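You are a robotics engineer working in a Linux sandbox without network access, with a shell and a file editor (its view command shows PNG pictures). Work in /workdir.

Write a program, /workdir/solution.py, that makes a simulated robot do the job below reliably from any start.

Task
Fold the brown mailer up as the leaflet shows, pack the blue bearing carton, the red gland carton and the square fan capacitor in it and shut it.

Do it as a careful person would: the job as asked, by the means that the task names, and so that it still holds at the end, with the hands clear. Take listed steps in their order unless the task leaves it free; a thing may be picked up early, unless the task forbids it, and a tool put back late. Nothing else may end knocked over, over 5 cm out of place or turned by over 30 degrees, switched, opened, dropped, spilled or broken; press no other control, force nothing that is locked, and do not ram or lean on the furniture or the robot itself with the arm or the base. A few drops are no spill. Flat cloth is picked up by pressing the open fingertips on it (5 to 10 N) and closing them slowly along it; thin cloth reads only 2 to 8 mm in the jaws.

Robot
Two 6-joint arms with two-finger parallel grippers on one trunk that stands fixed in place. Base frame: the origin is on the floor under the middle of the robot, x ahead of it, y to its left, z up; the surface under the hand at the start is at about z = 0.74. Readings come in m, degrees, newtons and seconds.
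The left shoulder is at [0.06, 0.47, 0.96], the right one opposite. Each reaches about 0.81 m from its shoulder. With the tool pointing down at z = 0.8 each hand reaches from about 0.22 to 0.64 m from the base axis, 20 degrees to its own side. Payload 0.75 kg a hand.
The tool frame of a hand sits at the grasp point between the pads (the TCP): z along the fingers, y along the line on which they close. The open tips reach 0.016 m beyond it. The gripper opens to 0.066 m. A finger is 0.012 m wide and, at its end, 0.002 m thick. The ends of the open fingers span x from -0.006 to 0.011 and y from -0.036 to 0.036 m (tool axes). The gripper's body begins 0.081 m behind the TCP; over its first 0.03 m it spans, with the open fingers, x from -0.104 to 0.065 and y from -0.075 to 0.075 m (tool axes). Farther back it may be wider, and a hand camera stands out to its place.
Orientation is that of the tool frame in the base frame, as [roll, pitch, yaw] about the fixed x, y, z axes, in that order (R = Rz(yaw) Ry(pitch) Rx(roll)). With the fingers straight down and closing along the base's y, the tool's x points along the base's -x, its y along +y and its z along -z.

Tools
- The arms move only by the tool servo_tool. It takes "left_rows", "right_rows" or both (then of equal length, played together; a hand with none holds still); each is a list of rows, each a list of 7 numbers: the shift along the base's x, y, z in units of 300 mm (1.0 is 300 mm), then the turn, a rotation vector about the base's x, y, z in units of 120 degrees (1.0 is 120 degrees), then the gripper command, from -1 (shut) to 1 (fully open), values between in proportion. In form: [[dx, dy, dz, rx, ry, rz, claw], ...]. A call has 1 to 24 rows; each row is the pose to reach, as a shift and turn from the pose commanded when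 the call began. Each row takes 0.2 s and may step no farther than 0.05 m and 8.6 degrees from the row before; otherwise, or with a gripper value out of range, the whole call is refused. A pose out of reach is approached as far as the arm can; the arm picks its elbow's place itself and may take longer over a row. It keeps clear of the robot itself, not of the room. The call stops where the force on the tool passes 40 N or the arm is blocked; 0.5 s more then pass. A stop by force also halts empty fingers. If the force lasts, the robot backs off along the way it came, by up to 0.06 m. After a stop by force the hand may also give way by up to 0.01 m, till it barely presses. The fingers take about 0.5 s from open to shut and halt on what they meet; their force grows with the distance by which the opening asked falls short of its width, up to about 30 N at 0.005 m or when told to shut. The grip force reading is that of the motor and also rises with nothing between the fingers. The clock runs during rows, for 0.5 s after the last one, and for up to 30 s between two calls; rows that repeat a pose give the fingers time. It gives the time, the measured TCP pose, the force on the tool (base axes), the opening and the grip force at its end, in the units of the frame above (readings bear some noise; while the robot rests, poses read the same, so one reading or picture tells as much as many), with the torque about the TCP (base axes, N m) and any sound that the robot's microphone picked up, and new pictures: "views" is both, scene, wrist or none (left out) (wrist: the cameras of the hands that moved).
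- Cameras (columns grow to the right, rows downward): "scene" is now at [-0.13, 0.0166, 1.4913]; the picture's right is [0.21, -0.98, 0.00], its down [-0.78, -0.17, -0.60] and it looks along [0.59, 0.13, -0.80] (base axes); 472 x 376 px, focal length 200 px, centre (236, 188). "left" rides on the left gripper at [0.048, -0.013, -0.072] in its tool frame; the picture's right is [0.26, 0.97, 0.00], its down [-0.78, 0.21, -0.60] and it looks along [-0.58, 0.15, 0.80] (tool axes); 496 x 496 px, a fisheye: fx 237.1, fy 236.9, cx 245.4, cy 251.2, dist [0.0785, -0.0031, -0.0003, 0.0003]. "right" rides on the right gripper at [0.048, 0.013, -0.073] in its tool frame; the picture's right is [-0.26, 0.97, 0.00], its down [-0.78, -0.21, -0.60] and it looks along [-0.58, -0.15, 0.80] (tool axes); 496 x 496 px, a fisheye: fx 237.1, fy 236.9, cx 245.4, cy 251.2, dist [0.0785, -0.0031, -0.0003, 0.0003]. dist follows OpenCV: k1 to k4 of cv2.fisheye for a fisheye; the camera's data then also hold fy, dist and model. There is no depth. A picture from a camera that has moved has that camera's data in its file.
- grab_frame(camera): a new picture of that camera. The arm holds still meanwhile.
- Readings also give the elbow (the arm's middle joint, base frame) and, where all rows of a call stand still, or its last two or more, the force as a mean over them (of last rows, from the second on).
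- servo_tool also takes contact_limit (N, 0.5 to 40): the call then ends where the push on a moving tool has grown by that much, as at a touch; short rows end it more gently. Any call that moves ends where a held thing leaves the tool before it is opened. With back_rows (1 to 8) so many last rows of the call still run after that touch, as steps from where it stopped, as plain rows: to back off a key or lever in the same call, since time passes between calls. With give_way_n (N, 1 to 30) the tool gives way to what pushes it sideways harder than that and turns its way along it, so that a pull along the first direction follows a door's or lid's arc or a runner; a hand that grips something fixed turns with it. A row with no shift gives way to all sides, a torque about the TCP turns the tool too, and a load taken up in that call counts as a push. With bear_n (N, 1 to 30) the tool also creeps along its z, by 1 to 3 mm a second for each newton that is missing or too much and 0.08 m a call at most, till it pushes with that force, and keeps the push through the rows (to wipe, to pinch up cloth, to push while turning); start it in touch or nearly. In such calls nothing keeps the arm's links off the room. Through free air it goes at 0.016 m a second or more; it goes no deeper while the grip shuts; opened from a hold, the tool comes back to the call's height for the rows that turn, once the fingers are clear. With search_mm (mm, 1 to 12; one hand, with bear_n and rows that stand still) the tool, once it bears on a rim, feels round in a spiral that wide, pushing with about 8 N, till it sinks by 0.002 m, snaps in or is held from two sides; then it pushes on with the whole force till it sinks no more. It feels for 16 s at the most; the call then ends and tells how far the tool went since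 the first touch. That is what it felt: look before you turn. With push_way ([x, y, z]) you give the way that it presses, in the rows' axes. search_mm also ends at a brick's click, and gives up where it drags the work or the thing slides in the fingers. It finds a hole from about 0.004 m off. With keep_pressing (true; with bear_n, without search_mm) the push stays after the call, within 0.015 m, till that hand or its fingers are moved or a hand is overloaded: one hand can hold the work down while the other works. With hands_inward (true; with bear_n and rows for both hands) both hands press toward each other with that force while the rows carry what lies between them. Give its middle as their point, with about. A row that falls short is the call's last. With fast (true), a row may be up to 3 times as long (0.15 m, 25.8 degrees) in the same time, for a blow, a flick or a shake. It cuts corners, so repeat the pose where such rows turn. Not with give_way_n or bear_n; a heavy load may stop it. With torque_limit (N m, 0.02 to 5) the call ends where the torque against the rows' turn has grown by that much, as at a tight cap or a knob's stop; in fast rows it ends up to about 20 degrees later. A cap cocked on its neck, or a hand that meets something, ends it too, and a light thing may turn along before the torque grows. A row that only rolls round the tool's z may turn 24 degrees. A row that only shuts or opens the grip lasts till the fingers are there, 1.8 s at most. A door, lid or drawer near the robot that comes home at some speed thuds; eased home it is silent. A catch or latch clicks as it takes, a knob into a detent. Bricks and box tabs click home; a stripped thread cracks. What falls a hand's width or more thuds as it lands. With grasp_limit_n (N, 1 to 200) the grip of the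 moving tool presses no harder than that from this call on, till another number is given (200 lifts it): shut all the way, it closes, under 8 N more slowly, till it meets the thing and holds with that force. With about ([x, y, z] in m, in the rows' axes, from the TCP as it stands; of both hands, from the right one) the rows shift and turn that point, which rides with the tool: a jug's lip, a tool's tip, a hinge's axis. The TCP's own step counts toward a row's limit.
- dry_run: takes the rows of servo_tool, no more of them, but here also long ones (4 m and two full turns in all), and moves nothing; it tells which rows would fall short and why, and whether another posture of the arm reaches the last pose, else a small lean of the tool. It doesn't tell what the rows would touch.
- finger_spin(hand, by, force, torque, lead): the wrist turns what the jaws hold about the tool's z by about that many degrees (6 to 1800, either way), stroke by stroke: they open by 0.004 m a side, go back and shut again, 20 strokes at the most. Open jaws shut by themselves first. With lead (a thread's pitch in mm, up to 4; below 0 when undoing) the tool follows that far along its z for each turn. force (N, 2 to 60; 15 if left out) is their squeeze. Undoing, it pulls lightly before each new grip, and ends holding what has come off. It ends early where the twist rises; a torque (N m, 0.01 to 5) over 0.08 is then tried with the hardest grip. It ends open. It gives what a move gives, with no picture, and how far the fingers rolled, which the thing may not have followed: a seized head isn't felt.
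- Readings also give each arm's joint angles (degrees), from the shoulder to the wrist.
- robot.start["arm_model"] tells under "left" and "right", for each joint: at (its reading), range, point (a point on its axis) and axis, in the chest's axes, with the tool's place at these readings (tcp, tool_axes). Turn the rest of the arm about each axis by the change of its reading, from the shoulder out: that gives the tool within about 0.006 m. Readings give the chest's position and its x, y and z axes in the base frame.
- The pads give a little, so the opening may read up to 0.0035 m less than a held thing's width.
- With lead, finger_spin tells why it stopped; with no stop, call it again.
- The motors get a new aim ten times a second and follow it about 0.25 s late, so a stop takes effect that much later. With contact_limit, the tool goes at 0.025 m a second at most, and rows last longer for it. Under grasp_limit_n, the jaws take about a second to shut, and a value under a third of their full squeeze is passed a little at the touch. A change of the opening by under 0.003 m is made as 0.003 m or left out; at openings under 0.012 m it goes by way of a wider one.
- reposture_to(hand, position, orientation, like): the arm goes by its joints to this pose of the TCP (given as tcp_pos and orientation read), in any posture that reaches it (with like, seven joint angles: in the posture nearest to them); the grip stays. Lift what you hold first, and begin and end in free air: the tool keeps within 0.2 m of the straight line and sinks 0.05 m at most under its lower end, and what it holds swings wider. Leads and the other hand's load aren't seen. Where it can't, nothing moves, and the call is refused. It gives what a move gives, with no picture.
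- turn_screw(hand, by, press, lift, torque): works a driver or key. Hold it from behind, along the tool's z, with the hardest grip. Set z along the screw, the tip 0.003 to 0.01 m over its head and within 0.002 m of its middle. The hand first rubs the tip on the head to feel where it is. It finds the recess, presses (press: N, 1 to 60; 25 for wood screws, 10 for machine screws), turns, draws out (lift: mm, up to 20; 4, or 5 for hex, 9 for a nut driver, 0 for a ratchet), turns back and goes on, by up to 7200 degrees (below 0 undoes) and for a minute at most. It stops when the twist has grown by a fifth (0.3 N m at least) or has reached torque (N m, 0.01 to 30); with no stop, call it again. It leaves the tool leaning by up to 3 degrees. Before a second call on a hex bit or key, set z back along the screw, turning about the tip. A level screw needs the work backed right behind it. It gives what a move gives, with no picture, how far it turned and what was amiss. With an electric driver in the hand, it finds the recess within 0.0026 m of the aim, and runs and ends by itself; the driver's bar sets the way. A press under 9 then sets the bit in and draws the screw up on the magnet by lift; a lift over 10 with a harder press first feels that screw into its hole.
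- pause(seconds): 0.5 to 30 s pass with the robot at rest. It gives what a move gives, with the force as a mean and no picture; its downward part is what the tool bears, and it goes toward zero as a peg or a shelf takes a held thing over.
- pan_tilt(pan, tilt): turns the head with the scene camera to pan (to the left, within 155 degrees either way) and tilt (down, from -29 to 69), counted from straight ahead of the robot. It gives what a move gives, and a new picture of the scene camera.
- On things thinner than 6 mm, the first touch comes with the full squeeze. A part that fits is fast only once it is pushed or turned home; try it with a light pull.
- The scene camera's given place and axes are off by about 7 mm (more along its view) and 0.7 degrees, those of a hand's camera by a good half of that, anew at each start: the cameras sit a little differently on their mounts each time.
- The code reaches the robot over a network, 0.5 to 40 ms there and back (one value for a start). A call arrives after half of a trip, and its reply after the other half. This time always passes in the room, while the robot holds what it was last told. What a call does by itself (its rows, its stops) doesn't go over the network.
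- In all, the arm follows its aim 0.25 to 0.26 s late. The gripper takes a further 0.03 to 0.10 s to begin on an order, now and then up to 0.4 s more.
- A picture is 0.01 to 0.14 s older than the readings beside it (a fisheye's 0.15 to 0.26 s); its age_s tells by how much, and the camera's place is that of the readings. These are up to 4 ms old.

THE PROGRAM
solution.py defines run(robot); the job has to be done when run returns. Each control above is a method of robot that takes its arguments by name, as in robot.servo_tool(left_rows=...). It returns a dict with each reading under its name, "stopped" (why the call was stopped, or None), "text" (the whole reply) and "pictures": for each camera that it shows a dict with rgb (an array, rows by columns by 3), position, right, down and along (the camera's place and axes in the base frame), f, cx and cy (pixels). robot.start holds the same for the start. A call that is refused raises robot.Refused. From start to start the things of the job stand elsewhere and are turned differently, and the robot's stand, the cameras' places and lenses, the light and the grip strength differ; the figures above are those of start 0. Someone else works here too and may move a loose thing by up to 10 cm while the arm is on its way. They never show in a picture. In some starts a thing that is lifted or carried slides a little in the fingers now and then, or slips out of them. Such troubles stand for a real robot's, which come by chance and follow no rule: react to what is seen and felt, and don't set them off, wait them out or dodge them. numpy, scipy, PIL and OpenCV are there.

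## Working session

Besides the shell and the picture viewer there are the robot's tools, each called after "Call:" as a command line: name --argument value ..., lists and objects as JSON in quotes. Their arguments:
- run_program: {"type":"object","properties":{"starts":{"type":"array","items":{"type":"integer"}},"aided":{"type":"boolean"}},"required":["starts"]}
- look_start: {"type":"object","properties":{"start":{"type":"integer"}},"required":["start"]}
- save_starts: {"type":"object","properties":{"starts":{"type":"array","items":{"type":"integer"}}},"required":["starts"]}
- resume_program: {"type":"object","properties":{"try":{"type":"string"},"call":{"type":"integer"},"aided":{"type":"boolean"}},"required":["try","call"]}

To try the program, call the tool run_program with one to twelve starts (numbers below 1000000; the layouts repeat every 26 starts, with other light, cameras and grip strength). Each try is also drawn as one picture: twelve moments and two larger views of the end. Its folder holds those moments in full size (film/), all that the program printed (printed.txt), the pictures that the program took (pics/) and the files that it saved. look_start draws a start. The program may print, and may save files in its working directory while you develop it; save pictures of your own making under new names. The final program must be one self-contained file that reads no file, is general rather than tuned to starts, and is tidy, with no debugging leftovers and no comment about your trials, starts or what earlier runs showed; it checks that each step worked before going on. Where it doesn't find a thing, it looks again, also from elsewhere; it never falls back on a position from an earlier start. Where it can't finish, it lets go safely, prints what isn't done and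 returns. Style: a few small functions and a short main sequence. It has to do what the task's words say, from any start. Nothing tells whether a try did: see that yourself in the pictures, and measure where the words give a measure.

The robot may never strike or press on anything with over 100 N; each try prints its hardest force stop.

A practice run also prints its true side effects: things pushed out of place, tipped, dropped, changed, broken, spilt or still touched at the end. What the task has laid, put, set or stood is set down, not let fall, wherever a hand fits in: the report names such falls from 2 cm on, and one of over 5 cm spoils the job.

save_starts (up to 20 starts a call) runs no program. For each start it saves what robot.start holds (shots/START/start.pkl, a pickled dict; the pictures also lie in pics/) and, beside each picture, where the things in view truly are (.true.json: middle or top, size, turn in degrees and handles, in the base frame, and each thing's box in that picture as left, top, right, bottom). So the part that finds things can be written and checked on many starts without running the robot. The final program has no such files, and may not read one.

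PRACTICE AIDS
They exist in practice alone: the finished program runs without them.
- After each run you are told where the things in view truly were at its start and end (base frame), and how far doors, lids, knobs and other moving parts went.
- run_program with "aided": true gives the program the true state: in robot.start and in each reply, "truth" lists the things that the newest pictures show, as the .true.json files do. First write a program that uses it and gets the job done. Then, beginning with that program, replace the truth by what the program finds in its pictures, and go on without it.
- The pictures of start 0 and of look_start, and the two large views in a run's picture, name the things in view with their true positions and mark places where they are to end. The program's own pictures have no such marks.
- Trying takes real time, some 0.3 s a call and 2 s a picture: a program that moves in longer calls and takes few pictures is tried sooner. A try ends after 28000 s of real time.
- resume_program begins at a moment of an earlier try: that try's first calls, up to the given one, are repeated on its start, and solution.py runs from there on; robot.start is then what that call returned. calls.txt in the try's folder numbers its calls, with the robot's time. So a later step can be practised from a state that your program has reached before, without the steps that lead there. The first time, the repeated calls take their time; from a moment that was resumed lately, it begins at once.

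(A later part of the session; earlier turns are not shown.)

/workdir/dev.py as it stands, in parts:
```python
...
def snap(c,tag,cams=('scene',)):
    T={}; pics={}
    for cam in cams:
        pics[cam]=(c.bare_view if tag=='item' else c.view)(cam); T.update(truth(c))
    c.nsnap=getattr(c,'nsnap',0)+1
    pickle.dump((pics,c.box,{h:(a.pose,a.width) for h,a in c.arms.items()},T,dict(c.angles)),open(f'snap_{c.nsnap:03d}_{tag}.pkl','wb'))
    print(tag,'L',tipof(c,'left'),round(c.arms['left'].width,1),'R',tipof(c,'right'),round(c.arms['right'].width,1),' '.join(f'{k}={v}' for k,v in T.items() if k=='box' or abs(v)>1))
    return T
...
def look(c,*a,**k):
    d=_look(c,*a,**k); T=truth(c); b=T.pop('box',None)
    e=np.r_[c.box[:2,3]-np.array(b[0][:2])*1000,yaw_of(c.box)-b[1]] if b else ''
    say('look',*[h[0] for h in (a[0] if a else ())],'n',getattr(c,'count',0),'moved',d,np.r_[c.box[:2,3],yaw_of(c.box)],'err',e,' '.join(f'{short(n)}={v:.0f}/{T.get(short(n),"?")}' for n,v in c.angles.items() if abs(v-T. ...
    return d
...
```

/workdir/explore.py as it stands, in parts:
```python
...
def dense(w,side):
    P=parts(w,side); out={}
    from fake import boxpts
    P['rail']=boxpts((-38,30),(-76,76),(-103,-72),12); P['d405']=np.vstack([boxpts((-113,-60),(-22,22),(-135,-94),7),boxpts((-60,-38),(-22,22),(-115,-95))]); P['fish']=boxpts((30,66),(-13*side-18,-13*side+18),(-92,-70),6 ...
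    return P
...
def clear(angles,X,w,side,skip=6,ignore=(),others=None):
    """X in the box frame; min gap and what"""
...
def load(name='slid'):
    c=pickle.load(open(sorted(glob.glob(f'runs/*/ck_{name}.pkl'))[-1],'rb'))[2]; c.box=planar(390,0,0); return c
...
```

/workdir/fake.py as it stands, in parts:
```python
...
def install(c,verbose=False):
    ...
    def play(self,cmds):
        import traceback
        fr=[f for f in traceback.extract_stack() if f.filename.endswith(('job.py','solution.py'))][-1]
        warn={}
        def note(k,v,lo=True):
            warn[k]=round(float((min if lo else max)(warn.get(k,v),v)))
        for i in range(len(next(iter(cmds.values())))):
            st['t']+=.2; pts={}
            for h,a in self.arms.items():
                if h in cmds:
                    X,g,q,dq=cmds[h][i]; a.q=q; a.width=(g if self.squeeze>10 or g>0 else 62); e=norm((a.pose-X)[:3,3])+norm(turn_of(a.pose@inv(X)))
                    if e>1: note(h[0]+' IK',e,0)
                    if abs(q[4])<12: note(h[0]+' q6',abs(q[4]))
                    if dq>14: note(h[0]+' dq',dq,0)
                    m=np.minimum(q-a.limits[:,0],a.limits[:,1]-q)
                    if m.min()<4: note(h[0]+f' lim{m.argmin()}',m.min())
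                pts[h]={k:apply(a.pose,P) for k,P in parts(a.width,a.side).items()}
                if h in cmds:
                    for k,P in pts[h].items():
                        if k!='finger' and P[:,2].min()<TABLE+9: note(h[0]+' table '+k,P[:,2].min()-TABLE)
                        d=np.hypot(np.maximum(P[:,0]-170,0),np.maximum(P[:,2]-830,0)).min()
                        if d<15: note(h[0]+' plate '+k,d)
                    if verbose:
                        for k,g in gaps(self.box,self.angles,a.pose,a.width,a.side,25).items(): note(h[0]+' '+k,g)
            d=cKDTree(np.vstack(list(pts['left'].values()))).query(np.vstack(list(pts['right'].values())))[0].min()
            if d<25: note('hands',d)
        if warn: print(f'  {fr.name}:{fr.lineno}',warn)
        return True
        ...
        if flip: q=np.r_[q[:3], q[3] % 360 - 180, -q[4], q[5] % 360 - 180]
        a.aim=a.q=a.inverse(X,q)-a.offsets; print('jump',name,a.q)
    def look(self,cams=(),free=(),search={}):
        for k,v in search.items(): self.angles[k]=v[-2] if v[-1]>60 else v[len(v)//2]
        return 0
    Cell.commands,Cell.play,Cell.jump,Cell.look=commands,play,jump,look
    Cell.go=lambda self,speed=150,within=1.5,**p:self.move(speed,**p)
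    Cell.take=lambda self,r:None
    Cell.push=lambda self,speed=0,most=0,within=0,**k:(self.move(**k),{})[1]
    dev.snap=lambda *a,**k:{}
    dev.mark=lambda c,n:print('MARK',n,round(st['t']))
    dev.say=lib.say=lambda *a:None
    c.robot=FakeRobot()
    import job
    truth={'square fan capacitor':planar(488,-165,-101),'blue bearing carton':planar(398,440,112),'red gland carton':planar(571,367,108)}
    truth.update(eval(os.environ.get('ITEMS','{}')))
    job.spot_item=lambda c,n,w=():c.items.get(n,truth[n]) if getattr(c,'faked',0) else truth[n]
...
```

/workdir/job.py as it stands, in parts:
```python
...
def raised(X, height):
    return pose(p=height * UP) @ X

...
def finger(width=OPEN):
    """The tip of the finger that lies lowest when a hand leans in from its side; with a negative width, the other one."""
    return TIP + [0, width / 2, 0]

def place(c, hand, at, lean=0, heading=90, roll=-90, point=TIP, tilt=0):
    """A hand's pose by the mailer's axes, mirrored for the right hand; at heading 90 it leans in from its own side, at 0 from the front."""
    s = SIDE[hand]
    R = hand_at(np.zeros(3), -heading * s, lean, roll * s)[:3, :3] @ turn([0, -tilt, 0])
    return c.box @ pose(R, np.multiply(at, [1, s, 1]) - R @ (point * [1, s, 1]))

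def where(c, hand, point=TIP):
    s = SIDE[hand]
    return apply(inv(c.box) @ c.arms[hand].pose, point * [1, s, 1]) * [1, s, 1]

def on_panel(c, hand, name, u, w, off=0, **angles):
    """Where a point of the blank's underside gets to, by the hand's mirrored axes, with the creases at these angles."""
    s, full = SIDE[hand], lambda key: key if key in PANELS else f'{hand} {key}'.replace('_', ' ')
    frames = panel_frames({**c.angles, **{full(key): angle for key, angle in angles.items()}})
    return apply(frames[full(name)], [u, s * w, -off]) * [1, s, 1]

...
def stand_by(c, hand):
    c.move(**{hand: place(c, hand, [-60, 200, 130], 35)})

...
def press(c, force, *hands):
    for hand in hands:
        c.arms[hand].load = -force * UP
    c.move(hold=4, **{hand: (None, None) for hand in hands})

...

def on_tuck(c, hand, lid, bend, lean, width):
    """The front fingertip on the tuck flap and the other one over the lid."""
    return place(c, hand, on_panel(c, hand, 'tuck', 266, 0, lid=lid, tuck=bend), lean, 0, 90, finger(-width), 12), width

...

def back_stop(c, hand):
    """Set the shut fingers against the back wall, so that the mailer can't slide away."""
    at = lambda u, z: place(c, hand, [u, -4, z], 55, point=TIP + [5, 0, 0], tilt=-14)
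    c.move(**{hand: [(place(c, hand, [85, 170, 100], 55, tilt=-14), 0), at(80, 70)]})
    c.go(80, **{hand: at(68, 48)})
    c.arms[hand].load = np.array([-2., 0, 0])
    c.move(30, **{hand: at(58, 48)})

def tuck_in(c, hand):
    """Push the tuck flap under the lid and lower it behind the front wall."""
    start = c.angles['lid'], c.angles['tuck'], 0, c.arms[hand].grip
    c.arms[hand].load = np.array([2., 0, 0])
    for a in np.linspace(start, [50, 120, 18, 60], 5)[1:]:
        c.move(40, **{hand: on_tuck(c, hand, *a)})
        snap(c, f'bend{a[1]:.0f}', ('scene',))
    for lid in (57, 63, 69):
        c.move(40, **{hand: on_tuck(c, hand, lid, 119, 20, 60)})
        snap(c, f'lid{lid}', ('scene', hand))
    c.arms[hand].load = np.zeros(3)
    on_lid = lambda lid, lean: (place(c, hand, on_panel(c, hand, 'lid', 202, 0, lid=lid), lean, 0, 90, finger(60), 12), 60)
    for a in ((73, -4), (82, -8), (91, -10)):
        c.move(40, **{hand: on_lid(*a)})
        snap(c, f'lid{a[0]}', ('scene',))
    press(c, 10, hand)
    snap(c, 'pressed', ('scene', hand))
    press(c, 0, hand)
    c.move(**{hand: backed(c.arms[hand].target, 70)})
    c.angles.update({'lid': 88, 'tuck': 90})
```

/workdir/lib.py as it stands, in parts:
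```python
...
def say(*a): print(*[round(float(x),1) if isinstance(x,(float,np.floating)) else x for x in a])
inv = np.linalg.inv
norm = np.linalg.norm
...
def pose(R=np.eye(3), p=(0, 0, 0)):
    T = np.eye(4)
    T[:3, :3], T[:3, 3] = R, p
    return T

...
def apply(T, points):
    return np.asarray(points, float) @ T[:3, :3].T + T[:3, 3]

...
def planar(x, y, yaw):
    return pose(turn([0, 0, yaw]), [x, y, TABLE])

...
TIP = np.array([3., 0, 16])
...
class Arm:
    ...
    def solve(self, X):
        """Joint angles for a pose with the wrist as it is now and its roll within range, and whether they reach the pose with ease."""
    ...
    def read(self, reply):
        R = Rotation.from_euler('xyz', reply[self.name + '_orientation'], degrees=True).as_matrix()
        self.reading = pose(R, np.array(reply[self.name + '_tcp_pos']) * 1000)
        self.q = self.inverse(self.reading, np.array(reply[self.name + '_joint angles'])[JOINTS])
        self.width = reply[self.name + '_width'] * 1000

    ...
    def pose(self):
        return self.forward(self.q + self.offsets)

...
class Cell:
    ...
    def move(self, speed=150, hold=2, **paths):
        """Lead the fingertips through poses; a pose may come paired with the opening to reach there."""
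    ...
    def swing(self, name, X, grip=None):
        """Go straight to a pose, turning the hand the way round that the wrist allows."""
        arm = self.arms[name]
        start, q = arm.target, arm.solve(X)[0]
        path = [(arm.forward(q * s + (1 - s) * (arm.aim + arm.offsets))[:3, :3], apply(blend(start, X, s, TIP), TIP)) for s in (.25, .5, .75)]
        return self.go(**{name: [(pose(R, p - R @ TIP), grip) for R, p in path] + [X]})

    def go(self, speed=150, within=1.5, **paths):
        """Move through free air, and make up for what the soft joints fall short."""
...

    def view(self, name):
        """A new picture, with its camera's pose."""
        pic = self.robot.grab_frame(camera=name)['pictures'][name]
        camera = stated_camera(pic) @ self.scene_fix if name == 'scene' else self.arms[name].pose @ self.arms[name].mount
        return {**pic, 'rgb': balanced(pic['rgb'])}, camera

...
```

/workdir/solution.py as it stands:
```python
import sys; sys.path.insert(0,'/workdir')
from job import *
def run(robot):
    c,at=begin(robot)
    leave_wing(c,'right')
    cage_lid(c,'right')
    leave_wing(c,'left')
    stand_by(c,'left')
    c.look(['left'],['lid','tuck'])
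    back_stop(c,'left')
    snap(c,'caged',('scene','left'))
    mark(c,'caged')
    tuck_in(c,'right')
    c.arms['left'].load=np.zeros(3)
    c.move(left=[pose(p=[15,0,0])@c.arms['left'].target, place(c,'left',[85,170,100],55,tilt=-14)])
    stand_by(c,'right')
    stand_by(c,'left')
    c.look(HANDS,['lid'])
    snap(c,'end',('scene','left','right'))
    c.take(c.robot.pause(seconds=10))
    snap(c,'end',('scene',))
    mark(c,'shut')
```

```bash
cd /workdir && cat > t17.py <<'E'
from explore import *
c=load('caged'); c.box=planar(422,0,-2)
c.angles.update({'lid':47,'tuck':80})
V=15
def push(lid,bend,lean,W=60,r=38,w=-V): return place(c,'right',on_panel(c,'right','tuck',229.5+r,w,lid=lid,tuck=bend),lean,0,90,finger(-W),tilt=16)
R=[push(48,55,0),push(50,120,15),place(c,'right',on_panel(c,'right','lid',202,-V,lid=90),-5,0,90,finger(60),tilt=16)]
for X in R: print(c.arms['right'].solve(X))
oth=cKDTree(np.vstack([apply(inv(c.box)@X,np.vstack(list(dense(60,-1).values()))) for X in R]))
out=[]
for roll in (-150,-135,-120,-105,-90,-75,-60,-45,-30,0,30,60,90,120):
  for lean in (35,45,55,65):
    for head in (90,100,110,120):
        X=place(c,'left',[63,V,46],lean,head,roll)
        P=apply(inv(c.box)@X,np.vstack(list(dense(0,1).values())))
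        tip=P[norm(P-[63,V,46],axis=1)<9]; X=c.box@pose(p=[58-tip[:,0].min(),0,0])@inv(c.box)@X
        q,ok=c.arms['left'].solve(X)
        P=apply(inv(c.box)@X,np.vstack(list(dense(0,1).values())))
        f=clear(c.angles,inv(c.box)@X,0,1,25); b=clear(c.angles,inv(c.box)@X,0,1,70); h=round(oth.query(P)[0].min())
        if q[1]<68 and abs(q[5])<165 and b[0]>=7: out.append((f[0],b[0],h,roll,lean,head,q,f[1],b[1]))
for o in sorted(out,key=lambda o:-o[0]-o[1]/3+o[6][1]/3)[:25]: print(*o)
E
python3 t17.py
```

```text
(array([ 52.5,  42.9,  58.3,  10.1,  66.1, -38.7]), np.True_)
(array([ 55. ,  41.2,  67.9,  -4.5,  49.5, -32.9]), np.True_)
(array([ 53. ,  46.3,  64.5,  15.2,  59.6, -41. ]), np.True_)
0 12 1 120 35 100 [ 36.6  56.7  55.5  38.   58.  156.6] finger/back rail/lid
0 16 1 120 35 110 [ 35.8  62.3  44.1  36.7  68.7 151.5] finger/lid rail/lid
0 16 13 120 45 110 [ 33.1  62.9  47.8  48.6  67.8 142.3] finger/back finger/lid
0 9 7 120 45 100 [ 33.8  56.7  60.7  52.3  56.  143.7] finger/back finger/back
2 10 3 -90 35 110 [35.8 64.2 40.2 36.3 70.4  2.8] finger/lid fish/lid
0 14 4 60 35 110 [  36.1   62.4   43.7   36.6   68.8 -148. ] finger/lid d405/lid
0 9 3 -120 35 100 [36.3 57.8 53.2 37.6 59.1 37.3] finger/back finger/lid
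0 15 7 -135 35 110 [35.7 63.9 41.  36.4 70.  47.3] finger/lid rail/lid
0 15 5 -120 35 110 [35.7 64.  40.8 36.4 70.1 32.5] finger/lid finger/lid
2 9 1 -75 35 110 [ 35.9  64.3  39.9  36.2  70.5 -12. ] finger/lid fish/lid
2 10 30 -75 55 110 [ 30.8  66.5  46.   59.2  70.5 -29.3] finger/back fish/left wing
0 7 15 -135 45 100 [33.6 57.6 58.8 51.8 56.8 39.3] finger/back finger/lid
0 7 13 -105 35 100 [36.4 57.8 53.2 37.5 59.1 22.4] finger/lid fish/lid
0 13 19 -105 35 110 [35.8 63.9 40.8 36.4 70.1 17.6] finger/back fish/lid
0 13 8 -45 45 110 [ 33.3  64.   45.   48.   68.8 -51.2] finger/lid finger/lid
0 13 19 -135 45 110 [32.9 64.3 45.  48.1 68.9 38.3] finger/lid finger/lid
0 12 1 -45 35 110 [ 36.1  63.8  40.8  36.3  70.1 -42.1] finger/lid fish/left wing
0 12 24 -150 45 110 [32.9 64.1 45.6 48.2 68.7 53. ] finger/back rail/left wing
1 9 12 -90 45 110 [33.1 64.4 44.5 48.  69.1 -6.2] finger/back fish/lid
0 10 16 60 45 110 [  33.3   62.8   47.6   48.4   67.9 -157.3] finger/lid finger/lid
0 12 28 30 55 110 [  30.9   65.1   48.6   59.6   69.7 -135.3] finger/back finger/back
0 11 20 -120 45 110 [33.  64.4 44.9 48.1 68.9 23.4] finger/lid finger/lid
0 12 39 -150 55 110 [30.6 66.3 47.1 59.5 70.2 44.8] finger/back finger/lid
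1 7 11 -75 45 110 [ 33.1  64.5  44.3  47.9  69.2 -21.1] finger/back fish/lid
0 9 10 -150 35 110 [35.7 63.6 41.6 36.5 69.8 62.1] finger/lid rail/left wing
```

```bash
cd /workdir && python3 - <<'E'
s=open('job.py').read()
s=s.replace("on_panel(c, hand, 'tuck', 266, 0, lid=lid, tuck=bend), lean, 0, 90, finger(-width), 12)","on_panel(c, hand, 'tuck', 266, -24, lid=lid, tuck=bend), lean, 0, 90, finger(-width), 18)")
s=s.replace("on_panel(c, hand, 'lid', 202, 0, lid=lid), lean, 0, 90, finger(60), 12)","on_panel(c, hand, 'lid', 202, -24, lid=lid), lean, 0, 90, finger(60), 18)")
i=s.index('def back_stop'); j=s.index('def tuck_in')
s=s[:i]+'''def behind(c, hand, u, w=24, z=46):
    return place(c, hand, [u, w, z], 55, 110, -75, TIP + [5, 0, 0])

def back_stop(c, hand):
    """Set the shut fingers against the back wall, so that the mailer can't slide away."""
    c.move(**{hand: [(behind(c, hand, 75, 170, 100), 0), behind(c, hand, 75, 50, 70)]})
    c.go(80, **{hand: behind(c, hand, 68)})
    c.arms[hand].load = np.array([-2., 0, 0])
    c.move(30, **{hand: behind(c, hand, 58)})

'''+s[j:]
open('job.py','w').write(s)
s=open('solution.py').read()
s=s.replace("c.move(left=[pose(p=[15,0,0])@c.arms['left'].target, place(c,'left',[85,170,100],55,tilt=-14)])","c.move(left=[behind(c,'left',72,40,60),behind(c,'left',75,170,100)])")
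open('solution.py','w').write(s)
E
python3 fake.py led -v | grep -v "r finger"; python3 fake.py led -b 415,0,-4;  python3 fake.py led -b 428,0,4
```

```text
jump right [  1.5  20.7 116.7  67.   67.4 -86.8]
  leave_wing:520 {'l finger/tuck': 0}
  leave_wing:521 {'l plate wrist': 14, 'l finger/tuck': 1}
jump left [  0.2  21.  115.6  70.4  69.9 -89. ]
  back_stop:547 {'l lim1': 4}
  back_stop:549 {'l finger/back': 0, 'l finger/lid': 1}
MARK caged 25
MARK shut 36
  leave_wing:521 {'r plate wrist': 14}
jump right [  1.8  15.1 126.5  71.6  63.4 -90.2]
  cage_lid:536 {'hands': 25}
  cage_lid:538 {'hands': 22}
  leave_wing:520 {'hands': 22}
  leave_wing:521 {'l plate wrist': 14, 'hands': 25}
  leave_wing:522 {'l dq': 14}
jump left [  0.3  24.1 110.2  67.2  73.3 -87.7]
  back_stop:547 {'l lim1': 1}
  back_stop:549 {'l lim1': 3}
MARK caged 25
MARK shut 36
  leave_wing:521 {'r plate wrist': 14}
  leave_wing:522 {'r dq': 15}
jump right [  1.6  25.5 108.   63.4  71.5 -84.1]
  leave_wing:521 {'l plate wrist': 14}
jump left [  0.4  17.2 122.5  74.4  66.3 -91.1]
MARK caged 25
MARK shut 36
```

Call:
resume_program --try "042_start25" --call 749 --aided true

```text
start 25: the program ran to its end; ended at 1050 s after 81 calls; force stops 0; side effects: spares box lid is still touched; spares box flap is still touched; picture: runs/044_start25/film.png
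truly, at the start (base frame, m): brown mailer middle [0.243, 0.058, 0.741], turned -94.0 degrees; blue bearing carton middle [0.4, 0.296, 0.748], turned 110.0 degrees; brown mailer inside top [0.247, 0.058, 0.743], turned -94.0 degrees; red gland carton middle [0.571, 0.367, 0.749], turned 108.0 degrees; square fan capacitor middle [0.488, -0.165, 0.748], turned -101.0 degrees; brown mailer right back ear middle [0.321, -0.068, 0.741], turned to 0.0 degrees (shut 90.0, open 0.0); brown mailer right outer wall middle [0.234, -0.072, 0.741], turned to -0.0 degrees (shut 90.0, open 0.0); brown mailer right wall top middle [0.231, -0.107, 0.741], turned to 0.0 degrees (shut 90.0, open 0.0); brown mailer back wall middle [0.331, 0.052, 0.741], turned to -0.0 degrees (shut 90.0, open 0.0); brown mailer right inner wall middle [0.229, -0.141, 0.741], turned to 0.0 degrees (shut 90.0, open 0.0); brown mailer right lid wing middle [0.409, -0.064, 0.741], turned to 0.0 degrees (shut 90.0, open 0.0); brown mailer right front ear middle [0.148, -0.056, 0.741], turned to -0.0 degrees (shut 90.0, open 0.0); brown mailer left inner wall middle [0.256, 0.257, 0.741], turned to 0.0 degrees (shut 90.0, open 0.0); brown mailer lid middle [0.417, 0.046, 0.741], turned to -0.0 degrees (shut 90.0, open 0.0); brown mailer front wall middle [0.155, 0.064, 0.741], turned to -0.0 degrees (shut 90.0, open 0.0); brown mailer left wall top middle [0.254, 0.222, 0.741], turned to 0.0 degrees (shut 90.0, open 0.0)
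truly, at the end (base frame, m): brown mailer middle [0.33, -0.1, 0.766], turned -174.0 degrees; blue bearing carton middle [0.296, -0.1, 0.778], turned -174.0 degrees; brown mailer inside top [0.33, -0.104, 0.765], turned -174.0 degrees; red gland carton middle [0.368, -0.101, 0.775], turned 83.0 degrees; square fan capacitor middle [0.336, -0.137, 0.759], turned 6.0 degrees; brown mailer tuck flap middle [0.341, -0.208, 0.917], turned to 67.3 degrees (shut 90.0, open 0.0); brown mailer lid middle [0.34, -0.203, 0.847], turned to 0.5 degrees (shut 90.0, open 0.0); brown mailer left lid wing middle [0.439, -0.176, 0.855], turned to 52.2 degrees (shut 90.0, open 0.0); brown mailer right lid wing middle [0.238, -0.197, 0.855], turned to 51.3 degrees (shut 90.0, open 0.0); brown mailer left wall top middle [0.427, -0.118, 0.823], turned to 80.1 degrees (shut 90.0, open 0.0); brown mailer back wall middle [0.336, -0.165, 0.77], turned to 89.1 degrees (shut 90.0, open 0.0); brown mailer right wall top middle [0.238, -0.137, 0.822], turned to 93.8 degrees (shut 90.0, open 0.0); brown mailer left inner wall middle [0.422, -0.105, 0.796], turned to 99.2 degrees (shut 90.0, open 0.0); brown mailer left outer wall middle [0.429, -0.104, 0.794], turned to 89.6 degrees (shut 90.0, open 0.0); brown mailer front wall middle [0.326, -0.063, 0.819], turned to 89.7 degrees (shut 90.0, open 0.0); brown mailer right outer wall middle [0.233, -0.124, 0.794], turned to 89.6 degrees (shut 90.0, open 0.0)
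truly, parts that move: brown mailer right back ear turns from 90 (shut) to 0 (open) degrees: 0 at the start, 0 to 0 on the way, 0 at the end; brown mailer right outer wall turns from 90 (shut) to 0 (open) degrees: -0 at the start, -0 to 89.6 on the way, 89.6 at the end; brown mailer right wall top turns from 90 (shut) to 0 (open) degrees: 0 at the start, 0 to 94.1 on the way, 93.8 at the end; brown mailer back wall turns from 90 (shut) to 0 (open) degrees: -0 at the start, -0 to 91.2 on the way, 89.1 at the end; brown mailer right inner wall turns from 90 (shut) to 0 (open) degrees: 0 at the start, 0 to 85.4 on the way, 85.4 at the end; brown mailer right lid wing turns from 90 (shut) to 0 (open) degrees: 0 at the start, 0 to 88 on the way, 51.3 at the end; brown mailer right front ear turns from 90 (shut) to 0 (open) degrees: -0 at the start, -0 to 89.5 on the way, 89.5 at the end; brown mailer left inner wall turns from 90 (shut) to 0 (open) degrees: 0 at the start, 0 to 99.3 on the way, 99.2 at the end
=45.0 LbackE=89.5 Lwing=88.0 Linner=99.3 Ltop=80.0 Louter=89.6 front=89.6 Rwing=88.0 Rtop=94.0
bend120 L [57.1 20.4 42.5] 0.0 R [ -3.9  26.2 118.1] 58.1 box=([0.408, 0.001, 0.741], -2.0, 0) tuck=131.6 back=91.1 lid=39.4 Lwing=87.6 LbackE=89.5 Linner=99.3 Ltop=80.0 Louter=89.6 front=89.6 Rwing=87.5 Rinner=85.3
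lid57 L [57.1 20.3 42.7] 0.0 R [ -6.5  24.9 107.1] 61.4 box=([0.408, 0.001, 0.741], -2.0, 0) tuck=129.5 lid=39.7 back=91.1 Lwing=87.7 LbackE=89.5 Ltop=80.0 Linner=99.3 Louter=89.6 front=89.6 Rwing=87.5
lid63 L [56.7 19.7 43.2] 0.0 R [-5.1 23.7 98.4] 60.7 box=([0.408, 0.0, 0.741], -1.0, 0) lid=29.0 back=91.1 tuck=101.6 Lwing=85.8 LbackE=89.5 Ltop=80.0 Linner=99.3 front=89.6 Louter=89.6 Rwing=83.5 Rinner=85.4
lid69 L [56.5 19.3 43.5] 0.0 R [-3.7 24.8 93.5] 61.1 box=([0.407, 0.001, 0.741], -1.0, 0) lid=29.5 back=91.1 tuck=100.6 Lwing=85.9 LbackE=89.5 Ltop=80.0 front=89.6 Linner=99.3 Louter=89.6 Rwing=83.7 Rinner=85.4
lid73 L [55.6 18.5 44.1] 0.0 R [-44.8  27.1 104.1] 60.7 box=([0.349, 0.004, 0.741], -1.0, 0) lid=6.2 tuck=107.2 back=90.9 Lwing=52.5 Ltop=80.0 Linner=99.3 LbackE=89.5 Louter=89.6 front=89.6 Rwing=51.6 Rtop=94.0
lid82 L [55.6 18.4 44.4] 0.0 R [-46.9  27.6  96.1] 60.4 box=([0.344, 0.004, 0.741], -1.0, 0) lid=5.4 tuck=116.6 Lwing=52.4 back=90.4 Ltop=80.0 Linner=99.2 LbackE=89.5 Louter=89.6 front=89.6 Rwing=51.5 Rtop=93.9
   !! 1023.5 ['stopped in row 4 (right hand): the held thing left the tool; the commanded pose is now the measured one']
lid91 L [55.5 18.4 44.8] 0.0 R [-44.5  29.6  97.6] 60.1 box=([0.344, 0.004, 0.742], -1.0, 1) lid=5.3 tuck=117.9 Lwing=52.4 back=89.7 Ltop=80.0 Linner=99.2 LbackE=89.5 Louter=89.6 front=89.6 Rwing=51.5 Rtop=93.9
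pressed L [55.5 18.5 44.7] 0.0 R [-44.3  28.7  96.9] 60.1 box=([0.344, 0.004, 0.743], -1.0, 1) lid=6.6 tuck=118.1 Lwing=52.4 back=89.7 Ltop=80.0 Linner=99.2 LbackE=89.5 Louter=89.6 front=89.6 Rwing=51.5 Rtop=93.9
look l r n 41 moved 172.8 [ 395.7 -159.8    5.6] err [ 65.7 -59.8  89.6] Linner=90/99.2 Ltop=90/80.0 Rtop=90/93.8 lid=61/0.2 tuck=90/68.4 Lwing=89/52.2 Rwing=89/51.3
end L [  6.2 364.6 123.9] 0.0 R [-45.3 -27.6 153. ] 59.7 box=([0.33, -0.1, 0.766], -84.0, 26) tuck=68.4 Lwing=52.2 Rwing=51.3 Ltop=80.0 back=89.1 Rtop=93.8 Linner=99.2 Louter=89.6 front=89.6 Router=89.6
end L [  5.1 365.3 124.5] 0.0 R [-45.6 -28.7 153.6] 59.4 box=([0.33, -0.1, 0.766], -84.0, 26) tuck=67.4 Lwing=52.2 Rwing=51.3 Ltop=80.1 back=89.1 Rtop=93.8 Linner=99.2 Louter=89.6 front=89.7 Router=89.6
MARK shut call 830 t 1049.6
```

```bash
cd /workdir && head -12 runs/044_start25/printed.txt | cut -c1-250; ls runs/044_start25 | grep snap; python3 show.py 044 "[75,76,77,78,79,80,81,82]" 4 360 ""
```

```text
resumed /workdir/runs/042_start25/ck_led.pkl
look r n 196 moved 9.9 [420.    1.4  -3.2] err [ 3.   3.4 -0.2] Linner=90/99.3 Rinner=90/85.3 Ltop=90/80.0 Rtop=90/94.0 lid=50/46.2 tuck=44/48.8
   F 968.0 r[-18. -22.  -5.]
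   F 969.1 r[21. 25.  2.]
corner L [-23.2  86.9  80.7] 2.0 R [-32.8  25.7 129.2] 58.1 box=([0.416, -0.001, 0.743], -3.0, 1) Lwing=89.3 tuck=54.1 Ltop=80.0 LfrontE=89.5 lid=46.0 Linner=99.3 Louter=89.6 front=89.5 Rwing=88.0 Rtop=94.0 Rinner=85.3 Router=89.6
look l n 199 moved 4.2 [417.6  -0.5  -2.4] err [ 3.6 -0.5 -0.4] Rinner=90/85.3 Ltop=90/80.0 Rtop=90/94.0 lid=52/47.9 tuck=51/54.8
caged L [57.3 20.8 41.2] 0.0 R [-31.3  27.1 125.3] 57.8 box=([0.408, 0.0, 0.741], -1.0, 0) tuck=66.5 lid=45.3 Lwing=88.0 Ltop=80.0 Louter=89.6 front=89.6 Rinner=85.3 Rtop=94.0 back=91.2 LbackE=89.5 Linner=99.3
MARK caged call 789 t 1007.7
bend68 L [57.  20.5 41.6] 0.0 R [-25.1  23.6 128. ] 57.8 box=([0.408, 0.0, 0.741], -1.0, 0) back=91.2 tuck=85.1 lid=45.3 LbackE=89.5 Lwing=88.0 Linner=99.3 Ltop=80.0 Louter=89.6 front=89.6 Rtop=94.0
bend85 L [56.8 20.5 42. ] 0.0 R [-19.5  23.8 124.2] 58.1 box=([0.408, 0.0, 0.741], -1.0, 0) back=91.2 tuck=102.6 lid=45.4 LbackE=89.5 Lwing=88.0 Linner=99.3 Ltop=80.0 Louter=89.6 front=89.6
bend103 L [57.  20.5 42.4] 0.0 R [-12.6  26.2 121.5] 58.4 box=([0.408, 0.001, 0.741], -2.0, 0) back=91.2 tuck=119.2 lid=45.0 LbackE=89.5 Lwing=88.0 Linner=99.3 Ltop=80.0 Louter=89.6 front=89.6 Rwing=88.0 Rtop=94.0
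bend120 L [57.1 20.4 42.5] 0.0 R [ -3.9  26.2 118.1] 58.1 box=([0.408, 0.001, 0.741], -2.0, 0) tuck=131.6 back=91.1 lid=39.4 Lwing=87.6 LbackE=89.5 Linner=99.3 Ltop=80.0 Louter=89.6 front=89.6 Rwing=87.5 Rinner=85.3
snap_075_corner.pkl
snap_076_caged.pkl
snap_077_bend68.pkl
snap_078_bend85.pkl
snap_079_bend103.pkl
snap_080_bend120.pkl
snap_081_lid57.pkl
snap_082_lid63.pkl
snap_083_lid69.pkl
snap_084_lid73.pkl
snap_085_lid82.pkl
snap_086_lid91.pkl
snap_087_pressed.pkl
snap_088_end.pkl
snap_089_end.pkl
```

View /workdir/v/a.png

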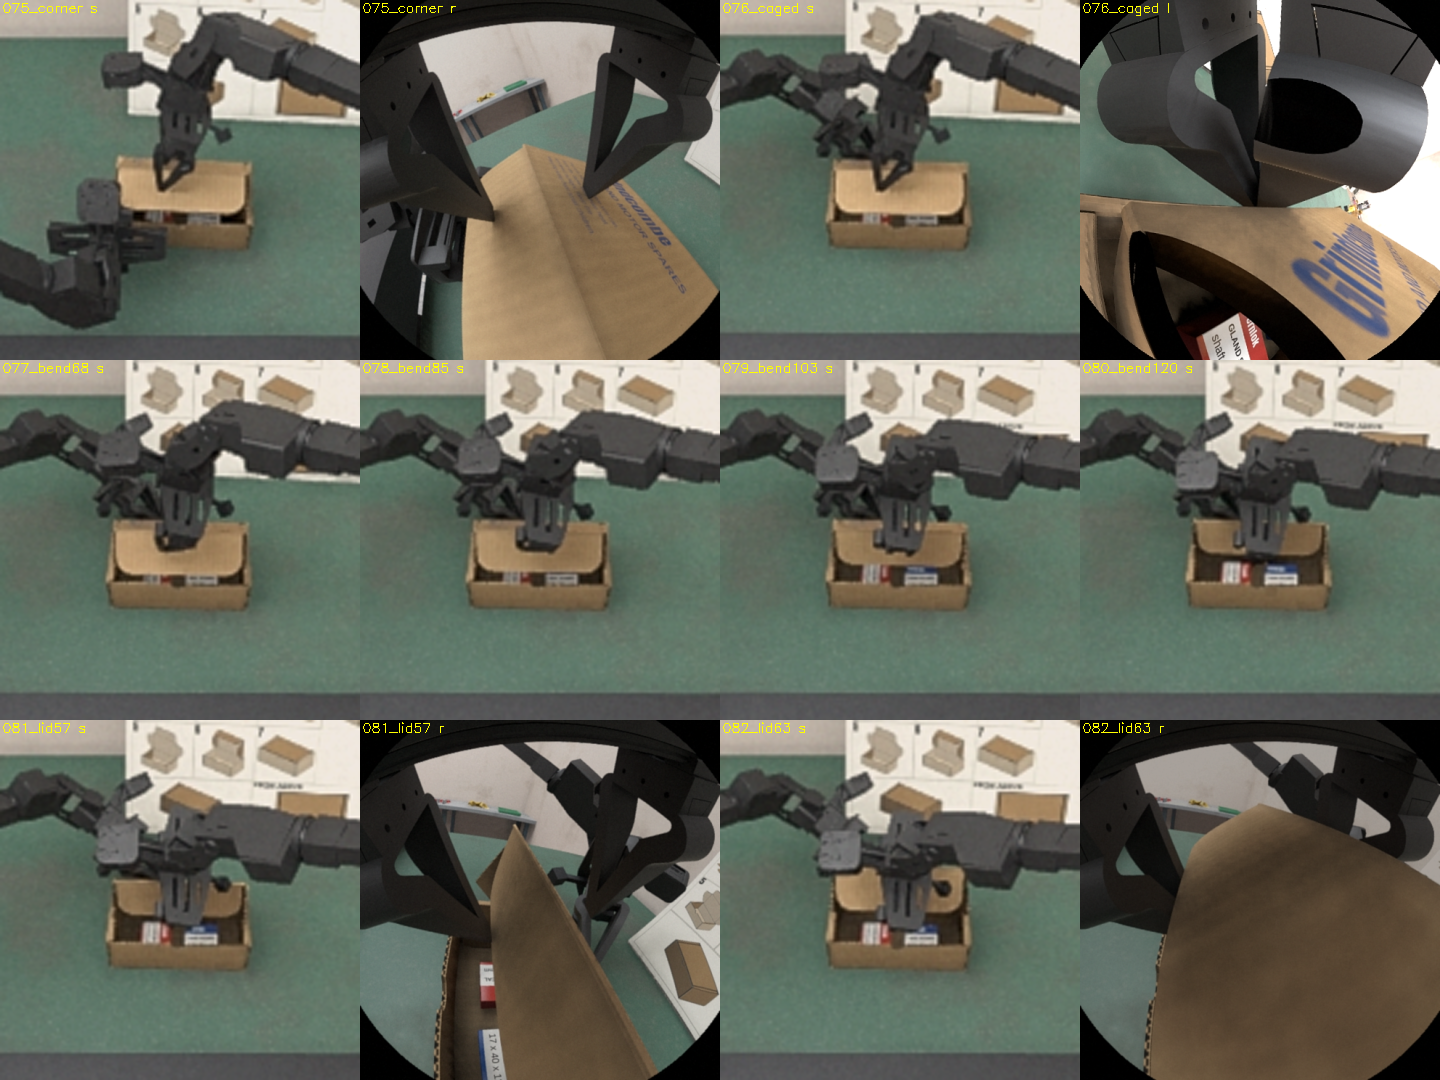

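```bash
cd /workdir
grep -n "\.push(" job.py; sed -n 755,775p runs/044_start25/calls.txt | cut -c1-200
```

```text
755 954.8 s servo_tool
756 956.0 s servo_tool
757 960.2 s reposture_to
758 963.2 s servo_tool
759 963.2 s grab_frame
760 963.2 s grab_frame
761 968.0 s servo_tool
762 969.1 s servo_tool
763 970.3 s servo_tool
764 971.4 s servo_tool
765 972.7 s servo_tool
766 973.9 s servo_tool
767 975.0 s servo_tool
768 976.3 s servo_tool
769 976.3 s grab_frame
770 976.3 s grab_frame
771 978.1 s servo_tool
772 980.6 s servo_tool
773 982.8 s servo_tool
774 987.1 s servo_tool
775 988.2 s servo_tool
```

```bash
cd /workdir && cat > t18.py <<'E'
from explore import *
c=load('caged'); c.box=planar(420,1,-3)
c.angles.update({'lid':50,'tuck':44})
span = on_panel(c, 'right', 'lid', 205, 0) - on_panel(c, 'right', 'tuck', 266, 0)
lean=np.degrees(np.arctan2(span[2], span[0])); print(lean,norm(span))
X,w=on_tuck(c,'right',50,44,lean,norm(span))
for z in (45,10,0): print(c.arms['right'].solve(raised(X,z)))
E
python3 t18.py
```

```text
-14.543829363656195 57.8569329086684
(array([ 48.9,  51.5,  36. ,  22.3,  86.9, -36. ]), np.True_)
(array([ 48.9,  51.7,  42.3,  22.5,  80.8, -38.5]), np.True_)
(array([ 48.9,  52. ,  43.7,  22.6,  79.3, -39.1]), np.True_)
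```

```bash
cd /workdir && python3 - <<'E'
s=open('lib.py').read()
i=s.index('    def push('); j=s.index('    def view(')
s=s[:i]+'''    def push(self, name, path, speed=40, most=10, within=1.5):
        """Lead a hand through poses and openings against a light spring, aiming beyond each by what it falls short."""
        extra = np.zeros(3)
        for X, grip in path:
            for _ in range(3):
                self.move(speed, **{name: (pose(p=extra) @ X, grip)})
                short = apply(X, TIP) - apply(self.arms[name].pose, TIP)
                extra = np.clip(extra + short * .8, -most, most)
                if norm(short) < within:
                    break
            snap(self, 'push', ('scene',)); say(short, extra)

'''+s[j:]
s=s.replace("inv = np.linalg.inv","def snap(*a): HOOK[0](*a)\nHOOK=[lambda *a:None]\ninv = np.linalg.inv",1)
open('lib.py','w').write(s)
s=open('dev.py').read()
s+="HOOK[0]=snap\n"
open('dev.py','w').write(s)
s=open('fake.py').read()
s=s.replace("Cell.push=lambda self,speed=0,most=0,within=0,**k:(self.move(**k),{})[1]","Cell.push=lambda self,name,path,*a,**k:self.move(**{name:list(path)})")
open('fake.py','w').write(s)
s=open('job.py').read()
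i=s.index('def on_tuck')
s=s[:i]+'''def astride(c, hand, lid, bend, back):
    """One fingertip on the tuck flap and the other on the lid, `back` from their crease."""
    rear, front = (on_panel(c, hand, name, 229.5 + r, -20, lid=lid, tuck=bend) for name, r in (('lid', -back), ('tuck', 35)))
    width, lean = norm(rear - front), np.degrees(np.arctan2(rear[2] - front[2], rear[0] - front[0]))
    return place(c, hand, rear, lean, 0, 90, finger(width), 26), width

def cage_lid(c, hand):
    """Set the open fingers astride the lid's front crease, so that the lid can't spring up."""
    stand_by(c, hand)
    c.look([hand], ['lid', 'tuck'])
    X, width = astride(c, hand, 48, 54, 26)
    c.swing(hand, raised(X, 35), width)
    c.go(**{hand: raised(X, 10)})
    c.push(hand, [(X, width)])
    snap(c, 'corner', ('scene', hand))

def behind(c, hand, u, w=24, z=46):
    return place(c, hand, [u, w, z], 55, 110, -75, TIP + [5, 0, 0])

def back_stop(c, hand):
    """Set the shut fingers against the back wall, so that the mailer can't slide away."""
    c.move(**{hand: [(behind(c, hand, 75, 170, 100), 0), behind(c, hand, 75, 50, 70)]})
    c.go(80, **{hand: behind(c, hand, 68)})
    c.push(hand, [(behind(c, hand, 58), 0)])
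    c.box = c.box @ pose(p=[where(c, hand, TIP + [5, 0, 0])[0] - 58, 0, 0])

def tuck_in(c, hand):
    """Push the tuck flap under the lid, lower it behind the front wall and press the lid home."""
    c.push(hand, [astride(c, hand, *a) for a in ((48, 75, 30), (49, 95, 35), (50, 116, 40), (56, 116, 40), (62, 116, 40), (68, 116, 40))])
    snap(c, 'in', ('scene', hand))
    on_lid = lambda lid, lean: (place(c, hand, on_panel(c, hand, 'lid', 191, -20, lid=lid), lean, 0, 90, finger(62), 26), 62)
    c.push(hand, [on_lid(71, 2), on_lid(81, -2)])
    c.move(40, **{hand: on_lid(91, -4)})
    press(c, 6, hand)
    snap(c, 'pressed', ('scene', hand))
    press(c, 0, hand)
    c.move(**{hand: raised(c.arms[hand].target, 60)})
    c.angles.update({'lid': 88, 'tuck': 90})
'''
open('job.py','w').write(s)
E
python3 fake.py led -v | grep -v "{'r finger/[a-z]*': [0-9]}"; python3 fake.py led -b 415,0,-4;  python3 fake.py led -b 428,0,4; python3 - <<'E'
import sys; sys.path.insert(0,'/workdir')
from explore import *
c=load('caged'); c.box=planar(420,1,-3)
for a in ((48,54,26),(50,116,40),(68,116,40)):
    X,w=astride(c,'right',*a); print(w,c.arms['right'].solve(X),c.arms['right'].solve(raised(X,35)), clear({**c.angles,'lid':a[0],'tuck':a[1]},inv(c.box)@X,w,-1,12))
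E
```

```text
  leave_wing:521 {'r plate wrist': 14, 'r finger/tuck': 1}
jump right [  1.5  20.7 116.7  67.   67.4 -86.8]
  leave_wing:520 {'l finger/tuck': 0}
  leave_wing:521 {'l plate wrist': 14, 'l finger/tuck': 1}
jump left [  0.2  21.  115.6  70.4  69.9 -89. ]
  back_stop:547 {'l lim1': 4}
  back_stop:548 {'l finger/back': 0, 'l finger/lid': 1}
MARK caged 24
  tuck_in:553 {'r finger/tuck': 0, 'r finger/lid': 0, 'r fish/tuck': 0, 'r rail/tuck': 6}
  tuck_in:556 {'r dq': 17, 'r finger/lid': 0, 'r finger/tuck': 0, 'r fish/tuck': 0}
  tuck_in:557 {'r finger/lid': 0, 'r finger/tuck': 0, 'r rail/lid': 0, 'r rail/tuck': 0, 'r fish/tuck': 0}
  press:58 {'r finger/lid': 0, 'r finger/tuck': 0, 'r rail/lid': 0, 'r rail/tuck': 0, 'r fish/tuck': 0}
  press:58 {'r finger/lid': 0, 'r finger/tuck': 0, 'r rail/lid': 0, 'r rail/tuck': 0, 'r fish/tuck': 0}
  tuck_in:561 {'r finger/lid': 0, 'r finger/tuck': 0}
MARK shut 35
  leave_wing:521 {'r plate wrist': 14}
jump right [  1.8  15.1 126.5  71.6  63.4 -90.2]
  leave_wing:521 {'l plate wrist': 14}
  leave_wing:522 {'l dq': 14}
jump left [  0.3  24.1 110.2  67.2  73.3 -87.7]
  back_stop:547 {'l lim1': 1}
MARK caged 24
  tuck_in:556 {'r dq': 17}
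MARK shut 35
  leave_wing:521 {'r plate wrist': 14}
  leave_wing:522 {'r dq': 15}
jump right [  1.6  25.5 108.   63.4  71.5 -84.1]
  leave_wing:521 {'l plate wrist': 14}
jump left [  0.4  17.2 122.5  74.4  66.3 -91.1]
MARK caged 24
  tuck_in:556 {'r dq': 16}
MARK shut 35
55.862995224993064 (array([ 47.5,  44. ,  60.5,  27.8,  64.3, -46.6]), np.True_) (array([ 47.5,  42.1,  57.1,  26.8,  69. , -44. ]), np.True_) (7, 'finger/lid')
42.50014258291903 (array([ 53. ,  37.6,  76.6,   9.1,  38.6, -42.4]), np.True_) (array([ 53. ,  34.9,  74.3,   8.3,  43.6, -41.3]), np.True_) (4, 'finger/tuck')
42.500142582919004 (array([ 59.8,  36.2,  89.3, -32.8,  20.7,  -6.8]), np.True_) (array([ 59.8,  32.5,  88.1, -27.1,  24.8, -12.9]), np.True_) (4, 'finger/tuck')
```

```bash
cd /workdir && python3 - <<'E'
s=open('job.py').read()
s=s.replace("finger(width), 26), width","finger(width), 20 - lean / 2), width")
s=s.replace("(50, 116, 40), (56, 116, 40), (62, 116, 40), (68, 116, 40)","(50, 116, 42), (56, 116, 44), (62, 116, 45), (68, 116, 45)")
s=s.replace("'lid', 191, -20, lid=lid), lean, 0, 90, finger(62), 26)","'lid', 188, -20, lid=lid), lean, 0, 90, finger(62), 20)")
open('job.py','w').write(s)
E
python3 fake.py led -b 415,0,-4;  python3 fake.py led -b 428,0,4; python3 - <<'E'
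import sys; sys.path.insert(0,'/workdir')
from explore import *
c=load('caged'); c.box=planar(420,1,-3)
for a in ((48,54,26),(50,116,42),(68,116,45)):
    X,w=astride(c,'right',*a); print(w,c.arms['right'].solve(X),c.arms['right'].solve(raised(X,35)), clear({**c.angles,'lid':a[0],'tuck':a[1]},inv(c.box)@X,w,-1,12))
E
```

```text
  leave_wing:521 {'r plate wrist': 14}
jump right [  1.8  15.1 126.5  71.6  63.4 -90.2]
  leave_wing:521 {'l plate wrist': 14}
  leave_wing:522 {'l dq': 14}
jump left [  0.3  24.1 110.2  67.2  73.3 -87.7]
  back_stop:547 {'l lim1': 1}
MARK caged 24
MARK shut 34
  leave_wing:521 {'r plate wrist': 14}
  leave_wing:522 {'r dq': 15}
jump right [  1.6  25.5 108.   63.4  71.5 -84.1]
  leave_wing:521 {'l plate wrist': 14}
jump left [  0.4  17.2 122.5  74.4  66.3 -91.1]
MARK caged 24
MARK shut 34
55.862995224993064 (array([ 47.5,  44. ,  60.4,  27.7,  64.4, -46.5]), np.True_) (array([ 47.5,  42.2,  56.9,  26.7,  69.1, -43.9]), np.True_) (7, 'finger/lid')
43.75251905085889 (array([ 54.7,  43.6,  62.5,   0.7,  56. , -33.9]), np.True_) (array([ 54.7,  41.6,  59.4,   0.7,  61.2, -33.8]), np.True_) (5, 'finger/tuck')
45.73088812702805 (array([ 62.1,  45.1,  67. , -23.3,  52.2, -14.8]), np.True_) (array([ 62.1,  42.4,  65. , -22. ,  56.6, -17. ]), np.True_) (5, 'finger/tuck')
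```

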